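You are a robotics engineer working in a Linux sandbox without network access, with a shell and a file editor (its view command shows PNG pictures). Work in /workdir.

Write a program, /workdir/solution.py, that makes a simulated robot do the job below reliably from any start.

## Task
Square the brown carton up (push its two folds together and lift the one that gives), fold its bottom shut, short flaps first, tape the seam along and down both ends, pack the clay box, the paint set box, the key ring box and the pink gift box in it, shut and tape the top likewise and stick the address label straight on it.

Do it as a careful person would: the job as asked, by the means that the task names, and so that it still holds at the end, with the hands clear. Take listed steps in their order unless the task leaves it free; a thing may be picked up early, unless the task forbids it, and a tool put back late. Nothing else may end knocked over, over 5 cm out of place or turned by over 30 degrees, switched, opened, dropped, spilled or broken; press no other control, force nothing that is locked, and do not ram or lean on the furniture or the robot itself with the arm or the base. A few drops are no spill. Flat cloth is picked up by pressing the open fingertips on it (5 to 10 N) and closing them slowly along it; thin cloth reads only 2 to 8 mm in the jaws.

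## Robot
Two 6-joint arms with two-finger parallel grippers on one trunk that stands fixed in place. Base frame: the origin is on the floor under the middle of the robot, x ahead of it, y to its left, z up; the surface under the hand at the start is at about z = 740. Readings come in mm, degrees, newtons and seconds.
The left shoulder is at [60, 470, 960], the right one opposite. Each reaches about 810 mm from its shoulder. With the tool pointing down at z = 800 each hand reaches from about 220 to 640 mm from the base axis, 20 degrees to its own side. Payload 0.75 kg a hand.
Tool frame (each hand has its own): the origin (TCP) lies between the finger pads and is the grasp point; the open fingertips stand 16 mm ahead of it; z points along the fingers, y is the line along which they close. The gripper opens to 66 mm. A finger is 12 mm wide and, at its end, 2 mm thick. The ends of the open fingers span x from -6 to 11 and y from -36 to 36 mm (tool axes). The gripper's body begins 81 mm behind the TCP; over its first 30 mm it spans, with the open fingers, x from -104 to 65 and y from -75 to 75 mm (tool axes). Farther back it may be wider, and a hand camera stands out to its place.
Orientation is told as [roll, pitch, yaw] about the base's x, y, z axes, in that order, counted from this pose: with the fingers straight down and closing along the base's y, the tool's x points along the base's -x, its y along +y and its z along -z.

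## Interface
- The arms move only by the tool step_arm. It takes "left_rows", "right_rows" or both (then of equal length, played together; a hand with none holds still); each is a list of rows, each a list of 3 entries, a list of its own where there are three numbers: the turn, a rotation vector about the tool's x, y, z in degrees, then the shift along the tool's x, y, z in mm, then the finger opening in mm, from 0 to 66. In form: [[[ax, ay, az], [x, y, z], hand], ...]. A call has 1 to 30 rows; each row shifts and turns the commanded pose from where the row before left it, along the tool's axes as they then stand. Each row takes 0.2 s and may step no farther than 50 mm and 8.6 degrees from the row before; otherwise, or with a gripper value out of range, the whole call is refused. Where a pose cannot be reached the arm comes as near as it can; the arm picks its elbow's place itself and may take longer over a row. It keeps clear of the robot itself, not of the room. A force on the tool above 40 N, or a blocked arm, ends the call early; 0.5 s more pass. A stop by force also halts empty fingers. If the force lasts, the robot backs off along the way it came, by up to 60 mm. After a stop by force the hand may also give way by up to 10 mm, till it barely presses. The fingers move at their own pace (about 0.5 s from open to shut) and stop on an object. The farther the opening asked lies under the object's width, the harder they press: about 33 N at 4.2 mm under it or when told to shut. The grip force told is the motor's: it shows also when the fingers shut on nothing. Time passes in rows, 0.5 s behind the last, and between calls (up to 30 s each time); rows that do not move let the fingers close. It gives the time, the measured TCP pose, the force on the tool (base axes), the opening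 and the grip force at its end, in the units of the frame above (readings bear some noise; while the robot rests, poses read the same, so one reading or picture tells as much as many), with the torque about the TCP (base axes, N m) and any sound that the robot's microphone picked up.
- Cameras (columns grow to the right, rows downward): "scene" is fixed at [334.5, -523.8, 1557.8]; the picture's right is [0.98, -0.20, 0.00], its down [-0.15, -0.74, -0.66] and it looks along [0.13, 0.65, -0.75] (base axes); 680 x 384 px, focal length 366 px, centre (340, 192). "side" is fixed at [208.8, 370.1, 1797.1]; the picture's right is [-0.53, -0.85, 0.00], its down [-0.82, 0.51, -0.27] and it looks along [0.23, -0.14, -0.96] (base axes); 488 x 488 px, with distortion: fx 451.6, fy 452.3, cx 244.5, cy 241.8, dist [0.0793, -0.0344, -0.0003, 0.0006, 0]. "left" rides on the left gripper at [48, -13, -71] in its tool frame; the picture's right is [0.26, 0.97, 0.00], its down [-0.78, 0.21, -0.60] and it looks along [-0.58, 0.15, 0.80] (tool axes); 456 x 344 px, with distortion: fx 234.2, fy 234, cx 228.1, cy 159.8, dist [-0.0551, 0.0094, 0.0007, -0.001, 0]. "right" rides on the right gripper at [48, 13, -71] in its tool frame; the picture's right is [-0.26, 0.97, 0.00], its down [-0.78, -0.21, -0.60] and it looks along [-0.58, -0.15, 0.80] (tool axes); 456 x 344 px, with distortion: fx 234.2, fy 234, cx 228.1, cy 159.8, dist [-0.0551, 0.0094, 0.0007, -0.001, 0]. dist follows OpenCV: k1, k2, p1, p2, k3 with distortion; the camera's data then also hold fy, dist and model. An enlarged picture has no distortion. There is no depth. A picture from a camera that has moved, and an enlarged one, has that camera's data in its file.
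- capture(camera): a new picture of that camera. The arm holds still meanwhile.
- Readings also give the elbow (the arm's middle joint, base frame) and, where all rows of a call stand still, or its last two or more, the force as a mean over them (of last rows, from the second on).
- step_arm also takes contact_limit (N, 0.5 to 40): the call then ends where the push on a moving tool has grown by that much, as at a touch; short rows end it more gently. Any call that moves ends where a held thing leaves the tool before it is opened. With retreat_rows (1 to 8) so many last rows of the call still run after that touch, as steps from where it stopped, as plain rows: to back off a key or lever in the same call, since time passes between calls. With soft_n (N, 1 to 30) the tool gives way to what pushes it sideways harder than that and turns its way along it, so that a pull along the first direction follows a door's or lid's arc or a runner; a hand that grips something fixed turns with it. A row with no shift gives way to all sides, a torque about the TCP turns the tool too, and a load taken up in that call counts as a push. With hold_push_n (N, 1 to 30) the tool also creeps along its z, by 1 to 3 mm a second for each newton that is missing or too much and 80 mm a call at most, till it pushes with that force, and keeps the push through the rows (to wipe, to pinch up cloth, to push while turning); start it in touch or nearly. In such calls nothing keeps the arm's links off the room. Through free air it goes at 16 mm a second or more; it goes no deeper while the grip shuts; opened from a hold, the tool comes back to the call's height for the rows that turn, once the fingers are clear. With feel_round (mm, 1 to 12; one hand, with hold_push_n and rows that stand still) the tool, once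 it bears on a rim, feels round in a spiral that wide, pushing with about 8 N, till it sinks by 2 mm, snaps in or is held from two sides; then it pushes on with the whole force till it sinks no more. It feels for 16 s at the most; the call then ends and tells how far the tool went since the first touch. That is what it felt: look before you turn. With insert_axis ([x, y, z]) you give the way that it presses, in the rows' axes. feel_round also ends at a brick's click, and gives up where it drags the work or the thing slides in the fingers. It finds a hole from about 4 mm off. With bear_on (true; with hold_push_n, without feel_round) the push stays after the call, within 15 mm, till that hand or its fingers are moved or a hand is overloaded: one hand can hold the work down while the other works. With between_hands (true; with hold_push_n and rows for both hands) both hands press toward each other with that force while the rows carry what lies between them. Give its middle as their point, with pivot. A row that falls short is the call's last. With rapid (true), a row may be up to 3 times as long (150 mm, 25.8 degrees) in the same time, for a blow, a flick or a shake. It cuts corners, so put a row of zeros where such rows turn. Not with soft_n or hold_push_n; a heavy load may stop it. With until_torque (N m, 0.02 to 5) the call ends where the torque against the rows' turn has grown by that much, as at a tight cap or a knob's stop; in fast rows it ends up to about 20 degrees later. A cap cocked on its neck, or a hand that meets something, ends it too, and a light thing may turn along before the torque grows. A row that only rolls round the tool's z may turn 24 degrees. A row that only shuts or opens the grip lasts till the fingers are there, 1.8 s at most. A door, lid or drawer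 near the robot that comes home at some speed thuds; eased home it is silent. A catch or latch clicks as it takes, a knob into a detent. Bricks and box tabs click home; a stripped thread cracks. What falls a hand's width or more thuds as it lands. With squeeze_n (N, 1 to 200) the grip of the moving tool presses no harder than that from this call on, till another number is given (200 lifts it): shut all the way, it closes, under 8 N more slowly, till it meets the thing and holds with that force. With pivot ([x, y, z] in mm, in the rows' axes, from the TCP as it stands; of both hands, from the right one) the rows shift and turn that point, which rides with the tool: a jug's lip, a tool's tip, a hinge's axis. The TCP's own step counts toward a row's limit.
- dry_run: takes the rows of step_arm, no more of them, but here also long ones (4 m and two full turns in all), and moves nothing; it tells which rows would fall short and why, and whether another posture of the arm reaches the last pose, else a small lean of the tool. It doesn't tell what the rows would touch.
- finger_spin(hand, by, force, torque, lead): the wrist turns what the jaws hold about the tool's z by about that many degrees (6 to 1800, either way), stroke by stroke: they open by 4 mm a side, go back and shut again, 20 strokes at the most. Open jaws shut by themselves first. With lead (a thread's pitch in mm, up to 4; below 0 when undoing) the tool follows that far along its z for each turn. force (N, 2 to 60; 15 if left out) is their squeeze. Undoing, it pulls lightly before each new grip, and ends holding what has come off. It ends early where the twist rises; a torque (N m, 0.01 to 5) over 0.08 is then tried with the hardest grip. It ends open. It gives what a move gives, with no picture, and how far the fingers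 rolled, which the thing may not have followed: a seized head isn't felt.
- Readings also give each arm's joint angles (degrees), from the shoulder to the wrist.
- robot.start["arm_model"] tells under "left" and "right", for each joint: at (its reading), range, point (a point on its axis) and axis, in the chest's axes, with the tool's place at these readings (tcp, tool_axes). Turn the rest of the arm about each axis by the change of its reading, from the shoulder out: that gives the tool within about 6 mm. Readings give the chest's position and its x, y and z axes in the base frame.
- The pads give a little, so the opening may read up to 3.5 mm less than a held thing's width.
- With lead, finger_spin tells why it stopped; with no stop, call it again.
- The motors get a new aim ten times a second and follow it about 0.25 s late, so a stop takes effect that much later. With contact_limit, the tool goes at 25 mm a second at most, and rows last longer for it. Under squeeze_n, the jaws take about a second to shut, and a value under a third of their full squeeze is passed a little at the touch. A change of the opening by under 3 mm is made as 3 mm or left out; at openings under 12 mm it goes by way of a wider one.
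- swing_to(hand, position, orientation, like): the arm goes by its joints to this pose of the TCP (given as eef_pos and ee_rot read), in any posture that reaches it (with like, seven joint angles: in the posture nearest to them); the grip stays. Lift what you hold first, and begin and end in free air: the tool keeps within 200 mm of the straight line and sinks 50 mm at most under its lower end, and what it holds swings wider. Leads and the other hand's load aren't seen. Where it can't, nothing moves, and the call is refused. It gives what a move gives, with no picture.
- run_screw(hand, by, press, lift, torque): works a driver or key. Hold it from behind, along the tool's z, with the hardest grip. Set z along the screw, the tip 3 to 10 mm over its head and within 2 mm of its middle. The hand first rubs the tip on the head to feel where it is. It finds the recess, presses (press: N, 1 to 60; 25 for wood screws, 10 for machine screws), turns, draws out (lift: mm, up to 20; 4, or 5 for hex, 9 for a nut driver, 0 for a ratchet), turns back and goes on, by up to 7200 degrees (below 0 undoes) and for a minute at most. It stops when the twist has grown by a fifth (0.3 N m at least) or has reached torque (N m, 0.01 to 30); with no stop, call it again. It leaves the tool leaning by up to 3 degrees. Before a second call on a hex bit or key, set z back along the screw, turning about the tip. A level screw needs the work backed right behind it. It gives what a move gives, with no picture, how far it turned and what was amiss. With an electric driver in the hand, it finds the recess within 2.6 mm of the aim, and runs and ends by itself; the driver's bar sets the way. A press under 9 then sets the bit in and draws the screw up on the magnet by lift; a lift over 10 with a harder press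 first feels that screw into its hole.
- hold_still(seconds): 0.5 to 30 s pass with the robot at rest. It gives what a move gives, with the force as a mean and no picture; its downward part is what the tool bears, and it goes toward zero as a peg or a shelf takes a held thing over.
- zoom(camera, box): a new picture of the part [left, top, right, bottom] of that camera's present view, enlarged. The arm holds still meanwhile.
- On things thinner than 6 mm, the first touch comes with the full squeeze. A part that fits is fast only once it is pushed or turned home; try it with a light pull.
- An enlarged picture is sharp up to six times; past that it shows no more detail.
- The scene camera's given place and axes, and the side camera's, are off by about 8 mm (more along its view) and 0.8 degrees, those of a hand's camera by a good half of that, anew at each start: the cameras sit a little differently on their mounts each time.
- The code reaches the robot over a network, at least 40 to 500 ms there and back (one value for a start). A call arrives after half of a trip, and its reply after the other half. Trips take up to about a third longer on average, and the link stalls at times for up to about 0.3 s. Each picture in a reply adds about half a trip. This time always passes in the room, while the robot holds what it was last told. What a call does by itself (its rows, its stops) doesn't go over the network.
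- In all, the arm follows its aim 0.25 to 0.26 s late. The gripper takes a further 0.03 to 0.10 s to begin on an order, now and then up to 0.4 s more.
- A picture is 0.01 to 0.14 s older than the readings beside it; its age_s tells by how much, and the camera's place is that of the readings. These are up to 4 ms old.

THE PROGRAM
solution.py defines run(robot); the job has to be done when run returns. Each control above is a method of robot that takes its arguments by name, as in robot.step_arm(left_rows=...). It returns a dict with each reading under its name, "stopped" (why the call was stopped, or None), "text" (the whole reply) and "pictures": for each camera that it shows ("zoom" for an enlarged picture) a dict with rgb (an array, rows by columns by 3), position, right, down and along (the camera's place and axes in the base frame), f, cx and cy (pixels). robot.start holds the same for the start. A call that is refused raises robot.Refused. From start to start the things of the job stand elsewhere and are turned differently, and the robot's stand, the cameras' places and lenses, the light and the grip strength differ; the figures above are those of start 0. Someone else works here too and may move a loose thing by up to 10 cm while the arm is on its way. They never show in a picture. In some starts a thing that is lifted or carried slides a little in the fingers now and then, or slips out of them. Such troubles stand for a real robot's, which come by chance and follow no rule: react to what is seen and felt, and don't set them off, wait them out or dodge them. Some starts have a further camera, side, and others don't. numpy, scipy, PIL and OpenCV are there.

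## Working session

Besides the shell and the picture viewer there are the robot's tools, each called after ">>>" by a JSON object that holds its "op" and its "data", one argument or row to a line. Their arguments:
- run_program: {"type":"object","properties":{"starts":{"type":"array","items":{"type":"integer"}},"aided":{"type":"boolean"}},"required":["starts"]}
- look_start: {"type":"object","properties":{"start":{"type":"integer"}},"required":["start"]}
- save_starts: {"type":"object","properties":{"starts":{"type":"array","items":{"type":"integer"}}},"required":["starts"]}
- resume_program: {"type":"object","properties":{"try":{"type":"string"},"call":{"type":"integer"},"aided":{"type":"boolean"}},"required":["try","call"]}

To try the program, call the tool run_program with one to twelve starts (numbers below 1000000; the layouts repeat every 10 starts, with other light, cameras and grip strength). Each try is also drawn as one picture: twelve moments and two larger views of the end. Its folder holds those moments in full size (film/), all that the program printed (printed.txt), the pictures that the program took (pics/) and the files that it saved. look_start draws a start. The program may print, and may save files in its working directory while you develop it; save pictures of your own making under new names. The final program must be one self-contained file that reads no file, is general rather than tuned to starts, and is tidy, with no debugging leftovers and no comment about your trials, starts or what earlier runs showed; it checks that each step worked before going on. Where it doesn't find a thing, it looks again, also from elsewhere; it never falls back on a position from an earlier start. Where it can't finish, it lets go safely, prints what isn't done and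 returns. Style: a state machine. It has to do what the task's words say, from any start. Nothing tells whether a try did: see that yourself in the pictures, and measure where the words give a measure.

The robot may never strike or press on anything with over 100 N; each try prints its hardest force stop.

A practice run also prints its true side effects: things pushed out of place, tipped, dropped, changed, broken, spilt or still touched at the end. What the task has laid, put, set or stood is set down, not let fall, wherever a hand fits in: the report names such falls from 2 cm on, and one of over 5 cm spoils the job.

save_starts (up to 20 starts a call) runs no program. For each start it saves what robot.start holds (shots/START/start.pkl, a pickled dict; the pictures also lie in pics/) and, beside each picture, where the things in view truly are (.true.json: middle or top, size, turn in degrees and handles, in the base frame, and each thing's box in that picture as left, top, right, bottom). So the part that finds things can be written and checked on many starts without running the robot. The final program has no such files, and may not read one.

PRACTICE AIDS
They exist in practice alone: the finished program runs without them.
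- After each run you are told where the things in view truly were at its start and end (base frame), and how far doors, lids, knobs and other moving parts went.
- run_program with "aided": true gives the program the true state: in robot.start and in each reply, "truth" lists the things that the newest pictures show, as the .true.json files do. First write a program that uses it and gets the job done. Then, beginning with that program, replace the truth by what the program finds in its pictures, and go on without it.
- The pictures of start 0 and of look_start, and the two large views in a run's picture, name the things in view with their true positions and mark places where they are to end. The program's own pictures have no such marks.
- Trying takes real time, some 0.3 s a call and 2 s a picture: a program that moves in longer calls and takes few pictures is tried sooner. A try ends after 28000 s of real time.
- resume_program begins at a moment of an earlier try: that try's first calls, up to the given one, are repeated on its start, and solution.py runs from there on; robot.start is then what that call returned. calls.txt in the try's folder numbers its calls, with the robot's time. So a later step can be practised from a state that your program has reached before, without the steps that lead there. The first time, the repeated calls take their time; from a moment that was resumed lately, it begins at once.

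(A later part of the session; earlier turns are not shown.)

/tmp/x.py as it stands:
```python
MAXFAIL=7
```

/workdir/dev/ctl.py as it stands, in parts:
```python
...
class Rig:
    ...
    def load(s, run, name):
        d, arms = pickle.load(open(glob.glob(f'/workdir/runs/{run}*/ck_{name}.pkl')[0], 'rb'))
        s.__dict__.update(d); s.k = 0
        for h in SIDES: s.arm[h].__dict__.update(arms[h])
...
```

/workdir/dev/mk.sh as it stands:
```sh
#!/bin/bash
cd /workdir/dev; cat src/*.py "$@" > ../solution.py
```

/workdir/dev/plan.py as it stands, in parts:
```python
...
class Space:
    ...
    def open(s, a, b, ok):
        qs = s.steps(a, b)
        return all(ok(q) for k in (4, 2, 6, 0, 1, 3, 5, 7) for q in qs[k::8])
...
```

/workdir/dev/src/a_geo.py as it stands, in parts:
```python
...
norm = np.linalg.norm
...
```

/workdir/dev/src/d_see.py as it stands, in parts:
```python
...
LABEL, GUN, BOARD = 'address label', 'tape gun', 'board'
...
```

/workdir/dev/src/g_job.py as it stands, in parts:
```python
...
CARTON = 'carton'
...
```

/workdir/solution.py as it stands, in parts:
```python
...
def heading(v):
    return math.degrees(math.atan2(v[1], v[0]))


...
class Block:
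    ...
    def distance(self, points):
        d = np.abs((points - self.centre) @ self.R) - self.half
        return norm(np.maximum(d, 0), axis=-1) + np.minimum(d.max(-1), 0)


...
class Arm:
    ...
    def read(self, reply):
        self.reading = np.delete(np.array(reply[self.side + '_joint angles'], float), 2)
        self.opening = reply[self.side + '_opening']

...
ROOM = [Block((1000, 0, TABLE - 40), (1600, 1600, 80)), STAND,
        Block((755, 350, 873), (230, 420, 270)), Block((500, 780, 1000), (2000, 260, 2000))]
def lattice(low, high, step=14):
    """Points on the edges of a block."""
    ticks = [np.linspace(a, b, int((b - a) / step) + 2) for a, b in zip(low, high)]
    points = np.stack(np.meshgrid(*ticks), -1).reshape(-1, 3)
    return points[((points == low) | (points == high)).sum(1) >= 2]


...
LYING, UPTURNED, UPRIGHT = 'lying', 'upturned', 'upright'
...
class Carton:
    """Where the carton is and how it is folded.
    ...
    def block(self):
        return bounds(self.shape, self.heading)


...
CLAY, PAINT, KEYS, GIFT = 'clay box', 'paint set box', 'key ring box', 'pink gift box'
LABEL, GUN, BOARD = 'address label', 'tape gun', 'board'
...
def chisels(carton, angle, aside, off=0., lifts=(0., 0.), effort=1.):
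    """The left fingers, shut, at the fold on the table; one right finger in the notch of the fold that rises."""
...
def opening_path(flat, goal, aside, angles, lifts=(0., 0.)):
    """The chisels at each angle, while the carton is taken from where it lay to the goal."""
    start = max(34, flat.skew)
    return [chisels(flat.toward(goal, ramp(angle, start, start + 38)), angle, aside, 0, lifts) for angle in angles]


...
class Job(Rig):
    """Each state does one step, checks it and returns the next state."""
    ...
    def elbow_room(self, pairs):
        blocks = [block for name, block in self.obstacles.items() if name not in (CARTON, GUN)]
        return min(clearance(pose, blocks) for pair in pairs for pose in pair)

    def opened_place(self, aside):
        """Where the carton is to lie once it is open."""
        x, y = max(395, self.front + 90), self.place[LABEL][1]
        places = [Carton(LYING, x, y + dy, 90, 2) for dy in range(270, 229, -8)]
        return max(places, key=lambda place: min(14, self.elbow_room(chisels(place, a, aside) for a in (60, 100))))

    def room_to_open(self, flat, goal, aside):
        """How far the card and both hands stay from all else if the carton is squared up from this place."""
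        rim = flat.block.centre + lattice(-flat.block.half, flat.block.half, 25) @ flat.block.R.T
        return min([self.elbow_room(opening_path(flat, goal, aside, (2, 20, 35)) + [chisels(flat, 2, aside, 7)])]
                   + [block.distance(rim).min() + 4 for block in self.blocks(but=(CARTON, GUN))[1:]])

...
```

```bash
cd /workdir/runs; for s in 92 96; do awk '/FAILED inspect_tape/{f=1} f' 123_start$s/log.txt | cut -c1-170 | head -19; echo; done; python3 /tmp/dabs.py Tl,Tf '123_*' | cut -c1-130; grep -h " gaps " 123_*/log.txt | grep -v FAILED | awk '{print $3}' | tr '\n' ' '
```

```text
549 FAILED inspect_tape Trouble('the tape has gaps') 
549 STATE recover t 1159.6 tries 0
550   L2003 r e[ 1.  -0.9 -0.7] o65.8 F[0 0 3] q[74 86]
551   L2003 l e[-1.   1.5 -1.5] o66.1 F[0 1 2] q[73 88]
553 STATE shut t 1170.4 tries 0
559    fit 4 [421.1 -32.7 140.1  92.  100.   89.4 100.   81.7] doubt [0.2 0.2 0.1 0.2] share 0.84 400
559    truth C[370.0, -95.0, 792.0] y140.0 t90 ftf=90 rtf=103 Btf=90 ltf=101 rw=87 Bw=92 lw=87 fbf=90
562   L1548 l e[-1.5  1.8  1.2] o0.0 F[-12  11   1] q[61 59] r e[ 1.3 -1.1 -1.7] o0.0 F[-7 -6  2] q[103  29]
563   L1549 l e[-0.8  0.7  4.3] o0.0 F[ 2 -1  4] q[61 59] r e[ 0.5  1.4 -0.1] o0.0 F[1 1 3] q[106  27]
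564   L1553 l e[-1.   1.3  1.5] o0.0 F[-9  6  8] q[61 59] r e[1.6 1.  1. ] o0.0 F[ 0 -2 11] q[107  26]
565   L1569 l e[-1.2  0.9  0.3] o0.0 F[ 14 -11  -2] q[61 59]
566   L1570 l e[-2.1  1.2 -1.7] o0.0 F[ 1 -1 -6] q[58 64]
570    fit 3 [421.5 -32.4 140.2  92.1 100.    4.8 100.   81.8] doubt [0.3 0.3 0.2 0.3] share 0.65 218
570    truth C[370.0, -95.0, 792.0] y140.0 t90 ftf=90 ltf=101 Btf=90 rtf=101 fbf=90 lw=87 lbf=89 Bw=92 Bbf=90
570 FAILED shut Trouble('a long flap has not folded') 
570 STATE recover t 1202.2 tries 0
571   L2003 r e[5.  2.4 8.1] o19.2 F[0 0 4] q[107  26]
572   L2003 r e[ 1.1  0.5 -1.3] o19.9 F[ 1  2 -6] q[107  27]
573   L2003 r e[ 0.5  1.5 -2.3] o19.9 F[ 8  7 -6] q[111  29]

560 FAILED inspect_tape Trouble('the tape has gaps') 
560 STATE recover t 1039.5 tries 0
561   L2003 r e[-0.  -2.6 -2.5] o65.9 F[-9 -2  1] q[72 87]
562   L2003 l e[-1.3 -1.2  2.1] o65.5 F[-1  3  1] q[71 90]
564 STATE shut t 1048.9 tries 0
570    fit 4 [420.6 -32.1 140.4  91.1 100.   15.  100.   65.7] doubt [0.3 0.2 0.2 0.3] share 0.68 339
570    truth C[374.0, -93.0, 792.0] y140.0 t90 ftf=90 rtf=101 Btf=90 ltf=99 rw=87 Bw=92 lw=87 fbf=90
573   L1548 l e[0.2 1.6 3. ] o0.0 F[-13   9  -1] q[62 61] r e[ 1.5 -1.4 -0.5] o0.0 F[-7 -6  1] q[103  32]
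574   L1549 l e[1.3 0.4 5.7] o0.0 F[0 0 4] q[63 58] r e[-0.3  1.1 -0.9] o0.0 F[1 0 4] q[105  30]
575   L1555 r e[ 0.3 -0.   0.4] o0.0 F[-5 -3 22] q[107  27]
576   L1556 l e[-0.9 -0.8  2.7] o0.0 F[-11   8   7] q[62 58]
577   L1557 l e[-0.1 -0.5  3.5] o0.0 F[-10   8   8] q[62 58] r e[ 0.5  0.  -0.2] o0.0 F[-4 -2 11] q[107  27]
578   L1569 l e[-0.   0.4  1.3] o0.0 F[ 15 -12  -3] q[63 58]
579   L1570 l e[-1.3  1.5  0.7] o0.0 F[ 0 -1 -5] q[61 62]
583    fit 3 [421.7 -31.6 140.9  91.4 100.    4.5 100.   81. ] doubt [0.4 0.3 0.2 0.3] share 0.66 222
583    truth C[374.0, -93.0, 792.0] y140.0 t90 ftf=90 ltf=99 Btf=90 rtf=100 fbf=90 lw=87 lbf=89 Bw=92 Bbf=90
583 FAILED shut Trouble('a long flap has not folded') 
583 STATE recover t 1086.0 tries 0
584   L2003 r e[3.3 2.3 7.1] o19.4 F[3 2 3] q[106  27]

123/90 Tf -50,2! -45,-6 -42,7!! -38,-6! -28,5 -24,-6 -2,7!
123/90 Tl -13,9! -18,-3! -25,7 -32,-5 -37,8 -45,-4 -45,9 -39,2 -36,2!! 40,0X
123/90 Tf -51,4! -46,-5 -37,8! -40,-6! -25,5 -23,-5 -11,6!
123/90 Tl -14,7! -17,-3 -22,10! -35,-3 -42,8! -41,-3 -44,7 43,1X
123/91 Tf -51,5! -47,-6 -39,6!! -41,-6! -25,6 -23,-7 -8,5!
123/91 Tl -12,8! -20,-3! -26,7 -34,-4 -38,7 -45,-4! -45,8 42,-3X
123/91 Tf -51,5! -48,-6 -39,5! -36,-6 -25,5 -22,-7 -11,5!
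123/91 Tl -12,7! -22,-3! -25,8 -39,-4!! -40,8! -45,-2 -45,7 41,-1X
123/92 Tf -53,5! -46,-6 -40,6! -36,-6 -30,5 -23,-6 -7,6!
123/92 Tl -12,6! -19,-4! -25,6 -33,-3 -39,8! -48,-3!X -49,5 41,-2X
123/93 Tf -49,5! -47,-7 -38,7! -35,-5 -25,6 -21,-4! -13,5
123/93 Tl -14,6! -19,-3!! -20,7! -33,-3 -39,8 -45,-3! -50,7 43,-2X
123/93 Tf -51,4! -45,-5 -40,6!! -37,-5! -25,6 -22,-5 -8,6!
123/93 Tl -12,8! -24,-5! -16,6!! -34,-5 -40,7! -45,-3 -45,9 44,-1X
123/94 Tf -50,5! -47,-6 -38,6! -39,-6 -24,6 -20,-4! 4,7!X!
123/94 Tl -11,7! -18,-3 -32,8! -37,-3 -38,6 -47,-4! -49,7 43,0X
123/94 Tf -50,5! -48,-6 -38,5! -39,-5 -26,6 -24,-5 -11,5!
123/94 Tl -13,8! -20,-4! -18,7!! -36,-5 -40,8! -47,-3 -48,7 43,0X
123/95 Tf -50,4! -47,-7 -41,5! -38,-6! -25,5 -22,-7 -11,5!
123/95 Tl -14,9! -17,-3 -28,8! -37,-3! -39,9! -42,-3 -40,7! 39,-1X
123/95 Tf -50,4! -45,-5 -39,4!! -40,-6! -27,6 -24,-5 -9,5!
123/95 Tl -13,8! -19,-3! -23,7 -37,-4 -38,8 -47,-2! -47,8 43,0X
123/96 Tf -51,4! -46,-4 -39,5! -34,-7 -15,6!! -23,-6 -8,6!
123/96 Tl -8,9!! -17,-2! -28,6 -36,-4! -39,7 -48,-4!X -46,7!X -45,1 -46,2 44,-1X
123/97 Tf -52,4! -45,-4 -39,5! -35,-5 -25,5 -19,-5 1,10!X!
123/97 Tl -6,8!! -18,-3 -28,7! -36,-4 -40,7 -46,-4! -44,8 42,-3X
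123/97 Tf -51,5! -44,-5 -37,4! -35,-6 -25,6 -21,-6 -10,6!
123/97 Tl -9,6!! -16,-4 -24,7! -36,-4 -40,7! -46,-4 -46,7 41,-3X
123/99 Tf -52,4! -46,-7 -39,6! -38,-6 -26,5 -22,-6 -12,6!
123/99 Tl -13,7! -21,-3! -25,9 -37,-2! -41,8 -45,-2 -48,8!X -46,2!X -47,3!X 43,0X
0 0 0 0 0 0 0 0 0 0 0 0 0 0 0 0 0 0 0 0 0 0 0 0 
```

```bash
cd /workdir/dev; grep -n "def locate_carton" -A22 src/d_see.py; grep -n "^def search" -A16 src/d_see.py; grep -n "^def pressers" -A12 src/f_hands.py; grep -n "^def chisels" -A16 src/f_hands.py; grep -n "^def room_taken" -A10 src/*.py | cut -d- -f3-; grep -n "def block" -A14 src/d_see.py; ls ../runs/123_start118/ck* | head -5; grep -B3 -A1 " gaps " ../runs/123_start96/log.txt | tail -12 | cut -c1-150
```

```text
371:def locate_carton(views, guesses):
372-    """Find the carton near one of several guesses, which all have the same stance."""
373-    stance = guesses[0].stance
374-
375-    def model(x):
376-        return Carton(stance, *x).shape
377-
378-    starts = [guess.numbers + np.eye(8)[2] * turn for guess in guesses for turn in (0, -8, 8, -18, 18)]
379-    spread = (15, 15, 8, 10, .1, .1, .1, .1) if stance == LYING else (15, 15, 8, 8, 20, 20, 20, 20)
380-    return fit(views, model, search(views, model, starts, kraft, 130, 9), spread, kraft, (16, 12, 8, 5, 3, 3))
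381-
382-
383-def room_taken(name, x):
384-    """The block that a thing takes up; the label's includes its feeder."""
385-    whole = {LABEL: [solid((-57, -60, 0), (86, 60, 1))], GUN: [solid((-101, -46, 0), (206, 80, 29))]}
386-    return bounds(posed(whole.get(name, KINDS[name].shape), vec(x[0], x[1], x[3]), rot(Z, x[2])), x[2])
387-
388-
150:def search(views, model, starts, colour, reach, pace):
151-    """The best of the starts, each shifted in its first two numbers (x, y) over a grid."""
152-    ticks = np.arange(-int(reach / pace), int(reach / pace) + 1) * pace
153-    shifts = np.stack(np.meshgrid(ticks, ticks, [0.]), -1).reshape(-1, 1, 3)
154-    best = (-np.inf, None)
155-    for x in starts:
156-        shape, score = model(x), 0
157-        for view in views:
158-            which, where, out = outline(shape, view.pose.p, 2 * pace)
159-            points = points_of(shape, which, where) + shifts
160-            inside, outside = (view.sample(colour, view.project(points + out * sign * pace)) for sign in (-1, 1))
161-            score = score + np.nansum([inside - .5, .5 - outside, inside * (1 - outside)], (0, 2))
162-        i = int(np.argmax(score))
163-        if score[i] > best[0]:
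164-            best = (score[i], x + np.append(shifts[i, 0, :2], np.zeros(len(x) - 2)))
165-    return best[1]
166-
12:def pressers(carton, push, lift=0, came_from=None):
13-    """Both hands' open fingertips on the flat carton; they lean into the way that they have come."""
14-    R, poses = rot(Z, carton.heading - 90) @ DOWN, []
15-    for s in (30, -180):
16-        way = carton.point(s, 0, 0) - (came_from or carton).point(s, 0, 0)
17-        poses.append(placed(carton.point(s, 0, TABLE + 9 + lift), R, 66, way * 3 / max(norm(way), 8) - Z * push))
18-    return poses
19-
20-
21-def chisels(carton, angle, aside, off=0., lifts=(0., 0.), effort=1.):
22-    """The left fingers, shut, at the fold on the table; one right finger in the notch of the fold that rises."""
23-    def by_angle(angles, values):
24-        return np.interp(angle, angles, values)
21:def chisels(carton, angle, aside, off=0., lifts=(0., 0.), effort=1.):
22-    """The left fingers, shut, at the fold on the table; one right finger in the notch of the fold that rises."""
23-    def by_angle(angles, values):
24-        return np.interp(angle, angles, values)
25-
26-    square = rot(Z, carton.heading - 90)
27-    along = carton.t * by_angle((20, 35, 60, 90, 104, 115), (17, 9, 6, 2.5, 2, 0)) * effort
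28-    down = Z * by_angle((15, 35, 60, 90, 130), (0, 3, 9, 14, 12)) * effort
29-    notch = carton.point(-LENGTH / 2 - WIDTH * cos(angle) - 1.5 * sin(angle) - off, aside,
30-                         TABLE + CARD + WIDTH * sin(angle) + lifts[1])
31-    return (placed(carton.point(LENGTH / 2 + off, aside, TABLE + by_angle((20, 30, 60), (2.5, 5.5, 9.5)) + lifts[0]),
32-                   square @ rot(X, -by_angle((65, 100), (28, 41))) @ DOWN, 0, -along, spot=CHISEL_EDGES[0]),
33-            placed(notch, square @ rot(X, by_angle((8, 45, 90), (15, 40, 45))) @ DOWN, 66, along - down,
34-                   spot=CHISEL_EDGES[1]))
35-
36-
37-def opening_path(flat, goal, aside, angles, lifts=(0., 0.)):
src/d_see.py:383:def room_taken(name, x):
    """The block that a thing takes up; the label's includes its feeder."""
    whole = {LABEL: [solid((-57, -60, 0), (86, 60, 1))], GUN: [solid((-101, -46, 0), (206, 80, 29))]}
    return bounds(posed(whole.get(name, KINDS[name].shape), vec(x[0], x[1], x[3]), rot(Z, x[2])), x[2])


260:    def block(self):
261-        return bounds(self.shape, self.heading)
262-
263-
264-def bounds(shape, yaw):
265-    """The upright block round a shape, down to the table."""
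266-    corners = (shape[:, :1] + CORNERS @ shape[:, 1:]).reshape(-1, 3) @ rot(Z, yaw)
267-    low, high = np.append(corners[:, :2].min(0), TABLE), corners.max(0)
268-    return Block(rot(Z, yaw) @ (low + high) / 2, high - low, yaw)
269-
270-
271-def lying_carton(x):
272-    return Carton(LYING, *x).shape
273-
274-
../runs/123_start118/ck_106_slide_193.6.pkl
../runs/123_start118/ck_117_slide_211.2.pkl
../runs/123_start118/ck_128_slide_228.9.pkl
../runs/123_start118/ck_139_slide_246.2.pkl
../runs/123_start118/ck_150_slide_263.6.pkl
263    note tape gun [ 402.  -423.1   -1.4  767.3] [454.0, -408.0, 769.0] -2.0
269    fit 4 [418.3 -35.3 139.5  87.3 100.   83.7 100.4  80.6] doubt [0.3 0.2 0.2 0.3] share 0.66 403
269    truth C[366.0, -91.0, 866.0] y-40.0 t90 lbf=102 fbf=90 Bbf=90 lw=87 rbf=101 Bw=92 rw=87 ftf=1
275    gaps 0
275 STATE flip t 533.4 tries 0
--
548    note tape gun [ 413.2 -420.7   -2.5  767. ] [465.0, -406.0, 769.0] -3.0
554    fit 4 [421.4 -32.3 140.5  91.8 100.   90.  100.   81.7] doubt [0.2 0.2 0.2 0.3] share 0.80 347
554    truth C[374.0, -93.0, 792.0] y140.0 t90 ftf=90 rtf=101 Btf=90 ltf=99 rw=87 Bw=92 lw=87 fbf=90
560    gaps 0
560 FAILED inspect_tape Trouble('the tape has gaps') 
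```

```bash
cd /workdir/dev; ./mk.sh wrap.py wrap2.py /tmp/x.py; cat off.py | head -30; cat > /tmp/sl.py <<'E'
exec(open('/workdir/dev/off.py').read())
d,state,D=pickle.load(open('/workdir/runs/123_start118/ck_106_slide_193.6.pkl','rb'))
J=Job.__new__(Job); J.__dict__.update(d)
print('front',J.front,'goal',J.carton.numbers[:4]); b=J.obstacles[BOARD]; print('board',b.centre,b.half,heading(b.R[:,0]), J.place[BOARD])
opened={a:J.opened_place(a) for a in (0,-15,-30)}
def parts(flat,aside):
    goal=opened[aside]
    rim = flat.block.centre + lattice(-flat.block.half, flat.block.half, 25) @ flat.block.R.T
    return round(J.elbow_room(opening_path(flat, goal, aside, (2, 20, 35)) + [chisels(flat, 2, aside, 7)]),1),{n[:5]:round(bb.distance(rim).min(),1) for n,bb in J.obstacles.items() if n in(BOARD,CLAY,LABEL)},[round(bb.distance(rim).min()) for bb in ROOM[1:]]
for x in ((385.9,103.6,90.1),(363,120.6,96.8),(358.5,124.2,96),(360.5,132.5,97),tuple(J.carton.numbers[:3])):
    f=Carton(LYING,*x,2); print(x,[(a,round(J.room_to_open(f,opened[a],a),1)) for a in opened],parts(f,-30))
E
python3 /tmp/sl.py; cp clean_122.py ../solution.py
```

```text
"""offline helpers: load a run's recorded views"""
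import glob,pickle,time,sys,itertools,os,json
exec(''.join(open(f).read() for f in sorted(glob.glob('/workdir/dev/src/[a-y]_*.py'))))
np.set_printoptions(precision=2,suppress=True,linewidth=200)
def records(d):
    out=[]
    with open(d+'/views.pkl','rb') as f:
        while True:
            try: r=pickle.load(f)
            except EOFError: break
            out.append(r)
    return out
def rundir(run,st): return glob.glob(f'/workdir/runs/{run:03d}_start{st}')[0]
def rig_of(d):
    class Rb: start=pickle.load(open(d+'/start.pkl','rb'))
    return Rig(Rb)
def view_of(g,r):
    p=dict(r['pic']); p['rgb']=cv2.imdecode(p['rgb'],1)
    for a in g.arm.values(): a.read(r['reply'])
    v=g.prepared(View(r['camera'],p)); v.rgb=p['rgb']; v.n=r['n']; v.truth={t['name']:t for t in r['truth']}; return v
def draw(v,shapes=(),pts=(),blind=True,scale=1,step=4):
    im=np.dstack([v.light*3*c for c in (v.blue,v.green,v.red)]).clip(0,255).astype(np.uint8)
    if blind: im[v.blind>0,0]=160
    im=cv2.resize(im,None,fx=scale,fy=scale,interpolation=cv2.INTER_CUBIC)
    cols=[(0,255,0),(255,0,255),(0,255,255),(255,255,0),(0,0,255)]
    for i,sh in enumerate(shapes):
        w,wh,o=outline(sh,v.pose.p,step)
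        for u in v.project(points_of(sh,w,wh))*scale:
            if np.abs(u).max()<1e4: cv2.circle(im,(int(u[0]),int(u[1])),0 if scale<1.5 else 1,cols[i%5],-1)
    for p in pts:Traceback (most recent call last):
  File "/tmp/sl.py", line 2, in <module>
    d,state,D=pickle.load(open('/workdir/runs/123_start118/ck_106_slide_193.6.pkl','rb'))
              ~~~~~~~~~~~^^^^^^^^^^^^^^^^^^^^^^^^^^^^^^^^^^^^^^^^^^^^^^^^^^^^^^^^^^^^^^^^
ModuleNotFoundError: No module named '_sol'
```

```bash
cd /workdir/dev; sed -i "1a sys.modules['_sol']=sys.modules['__main__']" /tmp/sl.py; python3 /tmp/sl.py; sed -n 30,60p off.py | cut -c1-220
```

```text
front 262.33301861711584 goal [357.   132.49  98.     2.  ]
board [404.82 414.82 741.4 ] [165.  100.    1.4] 83.34160306820623 [404.82 414.82  83.34 733.8 ]
(385.9, 103.6, 90.1) [(0, np.float64(-14.4)), (-15, np.float64(-14.4)), (-30, np.float64(-13.0))] (np.float64(-13.0), {'clay ': np.float64(56.0), 'board': np.float64(25.7), 'addre': np.float64(30.9)}, [60, 129, 436])
(363, 120.6, 96.8) [(0, np.float64(-7.8)), (-15, np.float64(-7.3)), (-30, np.float64(-2.0))] (np.float64(-2.0), {'clay ': np.float64(29.8), 'board': np.float64(0.0), 'addre': np.float64(47.4)}, [25, 152, 405])
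(358.5, 124.2, 96) [(0, np.float64(-7.8)), (-15, np.float64(-7.8)), (-30, np.float64(-0.6))] (np.float64(-0.6), {'clay ': np.float64(27.3), 'board': np.float64(0.0), 'addre': np.float64(52.5)}, [22, 156, 403])
(360.5, 132.5, 97) [(0, np.float64(-10.9)), (-15, np.float64(-8.1)), (-30, np.float64(-0.6))] (np.float64(-0.6), {'clay ': np.float64(17.9), 'board': np.float64(0.0), 'addre': np.float64(59.3)}, [23, 153, 393])
(np.float64(357.0), np.float64(132.49214942991006), np.float64(98.0)) [(0, np.float64(-10.5)), (-15, np.float64(-7.6)), (-30, np.float64(4.0))] (np.float64(4.5), {'clay ': np.float64(16.5), 'board': np.float64(0.0), 'addre': np.float64(59.1)}, [17, 156, 391])
    for p in pts:
        u=v.project(np.asarray(p,float))*scale; cv2.drawMarker(im,(int(u[0]),int(u[1])),(0,0,255),0,8,1)
    cv2.putText(im,f'{getattr(v,"n","")} {v.camera}',(3,12),0,.45,(0,255,255),1)
    return im
def mosaic(ims,cols,w=456,path='/workdir/pics/m.png'):
    ims=[cv2.resize(im,(w,int(im.shape[0]*w/im.shape[1])),interpolation=cv2.INTER_AREA) for im in ims]; rows=[]
    for i in range(0,len(ims),cols):
        r=ims[i:i+cols]; h=max(x.shape[0] for x in r)
        rows.append(np.hstack([np.pad(x,((0,h-x.shape[0]),(0,0),(0,0))) for x in r]+[np.zeros((h,w,3),np.uint8)]*(cols-len(r))))
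    cv2.imwrite(path,np.vstack(rows))
STARTS=list(range(10))+[15,18]
def calibrated(st,run=89):
    d=rundir(run,st); g=rig_of(d); R=records(d); fn=f'/tmp/cal_{run}_{st}.pkl'
    if not os.path.exists(fn):
        V=[view_of(g,r) for r in R if r['state']=='cal']
        T={t['name']:t for r in R for t in r['truth']}['brown carton']
        x0=vec(*T['centre'][:2],T['yaw']+180,2); f=g.fit_errors(V,x0+vec(12,-15,1,0)); print(st,f.x[:3]-x0[:3],round(f.share,2),f.count,g.left.seat,g.right.seat)
        pickle.dump((g.camera_error,{h:(g.arm[h].offset,g.arm[h].seat) for h in SIDES},f.x[:3]),open(fn,'wb'))
    g.camera_error,off,g.x=pickle.load(open(fn,'rb'))
    for h in SIDES: g.arm[h].offset,g.arm[h].seat=off[h]
    g.T={t['name']:t for r in R for t in r['truth']}
    return g,R
def truth_block(t): 
    s=vec(*t['size']); return posed([solid(-s/2,s/2)],vec(*t['centre']),rot(Z,t['yaw']))
BOXN=['clay box','paint set box','key ring box','pink gift box']
def plain(r):
    p=dict(r['pic']); p['rgb']=cv2.imdecode(p['rgb'],1); v=View(r['camera'],p); v.pose=Pose(*r['pose']); v.blind=cv2.imdecode(r['blind'],0); v.n=r['n']; v.rgb=p['rgb']; v.truth={t['name']:t for t in r['truth']}; v.tool={
def true_grasp(v):
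    t=v.truth['red tape gun']; hand=v.tool[RIGHT]; u=hand.R.T@(vec(*t['centre'])-vec(*t['handles'][0]))
    sl=math.degrees(math.atan2(u[0],u[2])); give=math.degrees(math.atan2(-u[1],math.hypot(u[0],u[2])))-10.25
    G=Grasp(sl,0,0,give).gun.R; nip=G.T@(NIP-(hand.R.T@(vec(*t['centre'])-hand.p)-G@vec(48.5,17,0)))
```

```bash
cd /workdir/dev; grep -n "class Block" -A16 src/a_geo.py; grep -n "^def clearance" -A8 src/*.py | cut -d- -f3-; grep -n "^def opening_path" -A8 src/f_hands.py; cd ../runs; for d in 111_* 114_* 116_* 121_* 123_*; do n=$(awk '/STATE square/{exit} /STATE slide/{n++} END{print n}' $d/log.txt); echo -n "${d/_start//}:$((n-1)) "; done
```

```text
92:class Block:
93-    def __init__(self, centre, size, yaw=0.):
94-        self.centre, self.half, self.R = np.asarray(centre, float), np.asarray(size, float) / 2, rot(Z, yaw)
95-
96-    def distance(self, points):
97-        d = np.abs((points - self.centre) @ self.R) - self.half
98-        return norm(np.maximum(d, 0), axis=-1) + np.minimum(d.max(-1), 0)
99-
100-
101-class Trouble(Exception):
102-    """A step did not go as planned; the job looks again and may repeat it."""
103-
104-
105-class Stopped(Trouble):
106-    """The robot ended a move early or refused it."""
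107-
108-
src/c_plan.py:26:def clearance(pose, blocks, behind=0):
    """Least distance of the blocks from the hand, leaving out the first `behind` mm of the fingers."""
    points = np.vstack(fingers(pose.jaw) + [PALM])
    points = points[points[:, 2] <= 16 - behind] @ pose.R.T + pose.p
    return min(block.distance(points).min() for block in blocks)


def arm_balls(side, q, jaw, held):
    """Centres and radii of balls that wrap an arm and what it holds, and its wrist."""
37:def opening_path(flat, goal, aside, angles, lifts=(0., 0.)):
38-    """The chisels at each angle, while the carton is taken from where it lay to the goal."""
39-    start = max(34, flat.skew)
40-    return [chisels(flat.toward(goal, ramp(angle, start, start + 38)), angle, aside, 0, lifts) for angle in angles]
41-
42-
43-def on_flap(hinge, out, angle, radius, off):
44-    """A point `off` outside a flap that is folded inward by the angle; `out` is its wall's outward direction."""
45-    return hinge + out * (off * cos(angle) - radius * sin(angle)) + Z * (radius * cos(angle) + off * sin(angle))
111/60:1 111/61:1 111/62:1 111/63:1 111/64:1 111/65:1 111/66:1 111/67:1 111/68:-1 111/69:1 114/70:1 114/71:1 114/72:1 114/73:1 114/74:1 114/75:1 114/76:1 114/77:1 114/78:1 114/79:1 116/80:2 116/81:1 116/82:1 116/83:1 116/84:1 116/85:1 116/86:1 116/87:1 116/88:4 116/89:1 121/105:1 121/108:4 121/90:1 121/91:1 121/92:1 121/93:1 121/94:1 121/95:1 121/96:1 121/97:1 121/98:4 121/99:1 123/118:13 123/90:1 123/91:1 123/92:1 123/93:1 123/94:1 123/95:1 123/96:1 123/97:1 123/99:1 
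```

```bash
cd /workdir/dev; cat > /tmp/sl.py <<'E'
exec(open('/workdir/dev/off.py').read())
sys.modules['_sol']=sys.modules['__main__']
print([(b.centre,b.half) for b in ROOM])
for run in sys.argv[1:]:
    f=sorted(glob.glob(f'/workdir/runs/{run}/ck_*_slide_*.pkl'),key=lambda f:int(f.split('ck_')[1].split('_')[0]))[0]
    d,state,D=pickle.load(open(f,'rb'))
    J=Job.__new__(Job); J.__dict__.update(d); flat=J.carton
    opened={a:J.opened_place(a) for a in (0,-15,-30)}
    def flatd(b,p):
        d=(np.abs((p-b.centre)@b.R)-b.half)[:,:2]; return (norm(np.maximum(d,0),axis=-1)+np.minimum(d.max(-1),0)).min()
    def parts(flat,aside):
        goal=opened[aside]
        rim = flat.block.centre + lattice(-flat.block.half, flat.block.half, 25) @ flat.block.R.T
        P=opening_path(flat, goal, aside, (2, 20, 35)) + [chisels(flat, 2, aside, 7)]
        return [round(J.elbow_room([[p[i]] for p in P]),1) for i in (0,1)]+[round(min(flatd(b,rim) for n,b in J.obstacles.items() if n not in (CARTON,GUN)),1),round(min(b.distance(rim).min() for b in ROOM[1:]),1)]
    places = [(Carton(LYING, x, flat.centre[1] + dy, turn, 2), aside) for aside in (0, -30) for turn in (82, 90, 98)
                  for x in np.arange(max(345, J.front + 30), flat.centre[0] + 15, 12) for dy in range(-36, 37, 9)]
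    rows=[(p.numbers[:3].round(),a,parts(p,a)) for p,a in places]
    print(run,flat.numbers[:3],'front',round(J.front))
    for key in (lambda r:min(r[2][0],r[2][1],max(r[2][2],-1.4)+4,r[2][3]+4),lambda r:min(r[2][0],r[2][1],r[2][2]+4,r[2][3]+4),lambda r:min(r[2][0],r[2][1],r[2][2],r[2][3]+4)):
        print('   ',[(list(map(int,r[0])),r[1],list(map(float,r[2]))) for r in sorted(rows,key=key)[::-1][:2]])
E
timeout 550 python3 /tmp/sl.py 123_start118 121_start98 121_start108 123_start96 123_start92
```

```text
[(array([1000.,    0.,  700.]), array([800., 800.,  40.])), (array([  0.,   0., 435.]), array([200., 700., 400.])), (array([755., 350., 873.]), array([115., 210., 135.])), (array([ 500.,  780., 1000.]), array([1000.,  130., 1000.]))]
123_start118 [385.89 103.81  90.25] front 262
    [([357, 140, 98], -30, [3.2, 7.9, -22.1, 17.4]), ([357, 131, 98], -30, [5.2, 3.7, -15.7, 17.4])]
    [([369, 95, 90], -30, [2.6, 4.1, 22.0, 43.5]), ([369, 86, 90], -30, [2.6, 4.2, 13.0, 43.5])]
    [([369, 95, 90], -30, [2.6, 4.1, 22.0, 43.5]), ([369, 86, 90], -30, [2.6, 4.2, 13.0, 43.5])]
121_start98 [385.72 103.51  90.43] front 263
    [([369, 95, 90], -30, [3.4, 4.3, 20.4, 43.5]), ([369, 86, 90], -30, [3.4, 4.4, 11.4, 43.5])]
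    [([369, 95, 90], -30, [3.4, 4.3, 20.4, 43.5]), ([369, 86, 90], -30, [3.4, 4.4, 11.4, 43.5])]
    [([369, 95, 90], -30, [3.4, 4.3, 20.4, 43.5]), ([369, 86, 90], -30, [3.4, 4.4, 11.4, 43.5])]
121_start108 [385.71 103.36  90.49] front 263
    [([357, 139, 98], -30, [3.2, 8.7, -21.9, 17.4]), ([357, 130, 98], -30, [4.9, 3.4, -13.3, 17.4])]
    [([369, 94, 90], -30, [1.9, 3.9, 21.3, 43.5]), ([369, 85, 90], -30, [1.9, 4.0, 12.3, 43.5])]
    [([369, 94, 90], -30, [1.9, 3.9, 21.3, 43.5]), ([369, 85, 90], -30, [1.9, 4.0, 12.3, 43.5])]
123_start96 [428.82  99.92  90.1 ] front 303
    [([345, 91, 90], -30, [20.2, 36.8, 21.8, 19.5]), ([357, 91, 90], -30, [19.5, 36.8, 21.8, 31.5])]
    [([345, 91, 90], -30, [20.2, 36.8, 21.8, 19.5]), ([357, 91, 90], -30, [19.5, 36.8, 21.8, 31.5])]
    [([345, 91, 90], -30, [20.2, 36.8, 21.8, 19.5]), ([357, 91, 90], -30, [19.5, 36.8, 21.8, 31.5])]
123_start92 [450.26  88.2   82.98] front 320
    [([350, 97, 90], -30, [28.7, 37.1, 27.0, 24.8]), ([350, 106, 90], -30, [25.8, 38.0, 27.7, 24.8])]
    [([350, 97, 90], -30, [28.7, 37.1, 27.0, 24.8]), ([350, 106, 90], -30, [25.8, 38.0, 27.7, 24.8])]
    [([350, 97, 90], -30, [28.7, 37.1, 27.0, 24.8]), ([350, 106, 90], -30, [25.8, 38.0, 27.7, 24.8])]
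```

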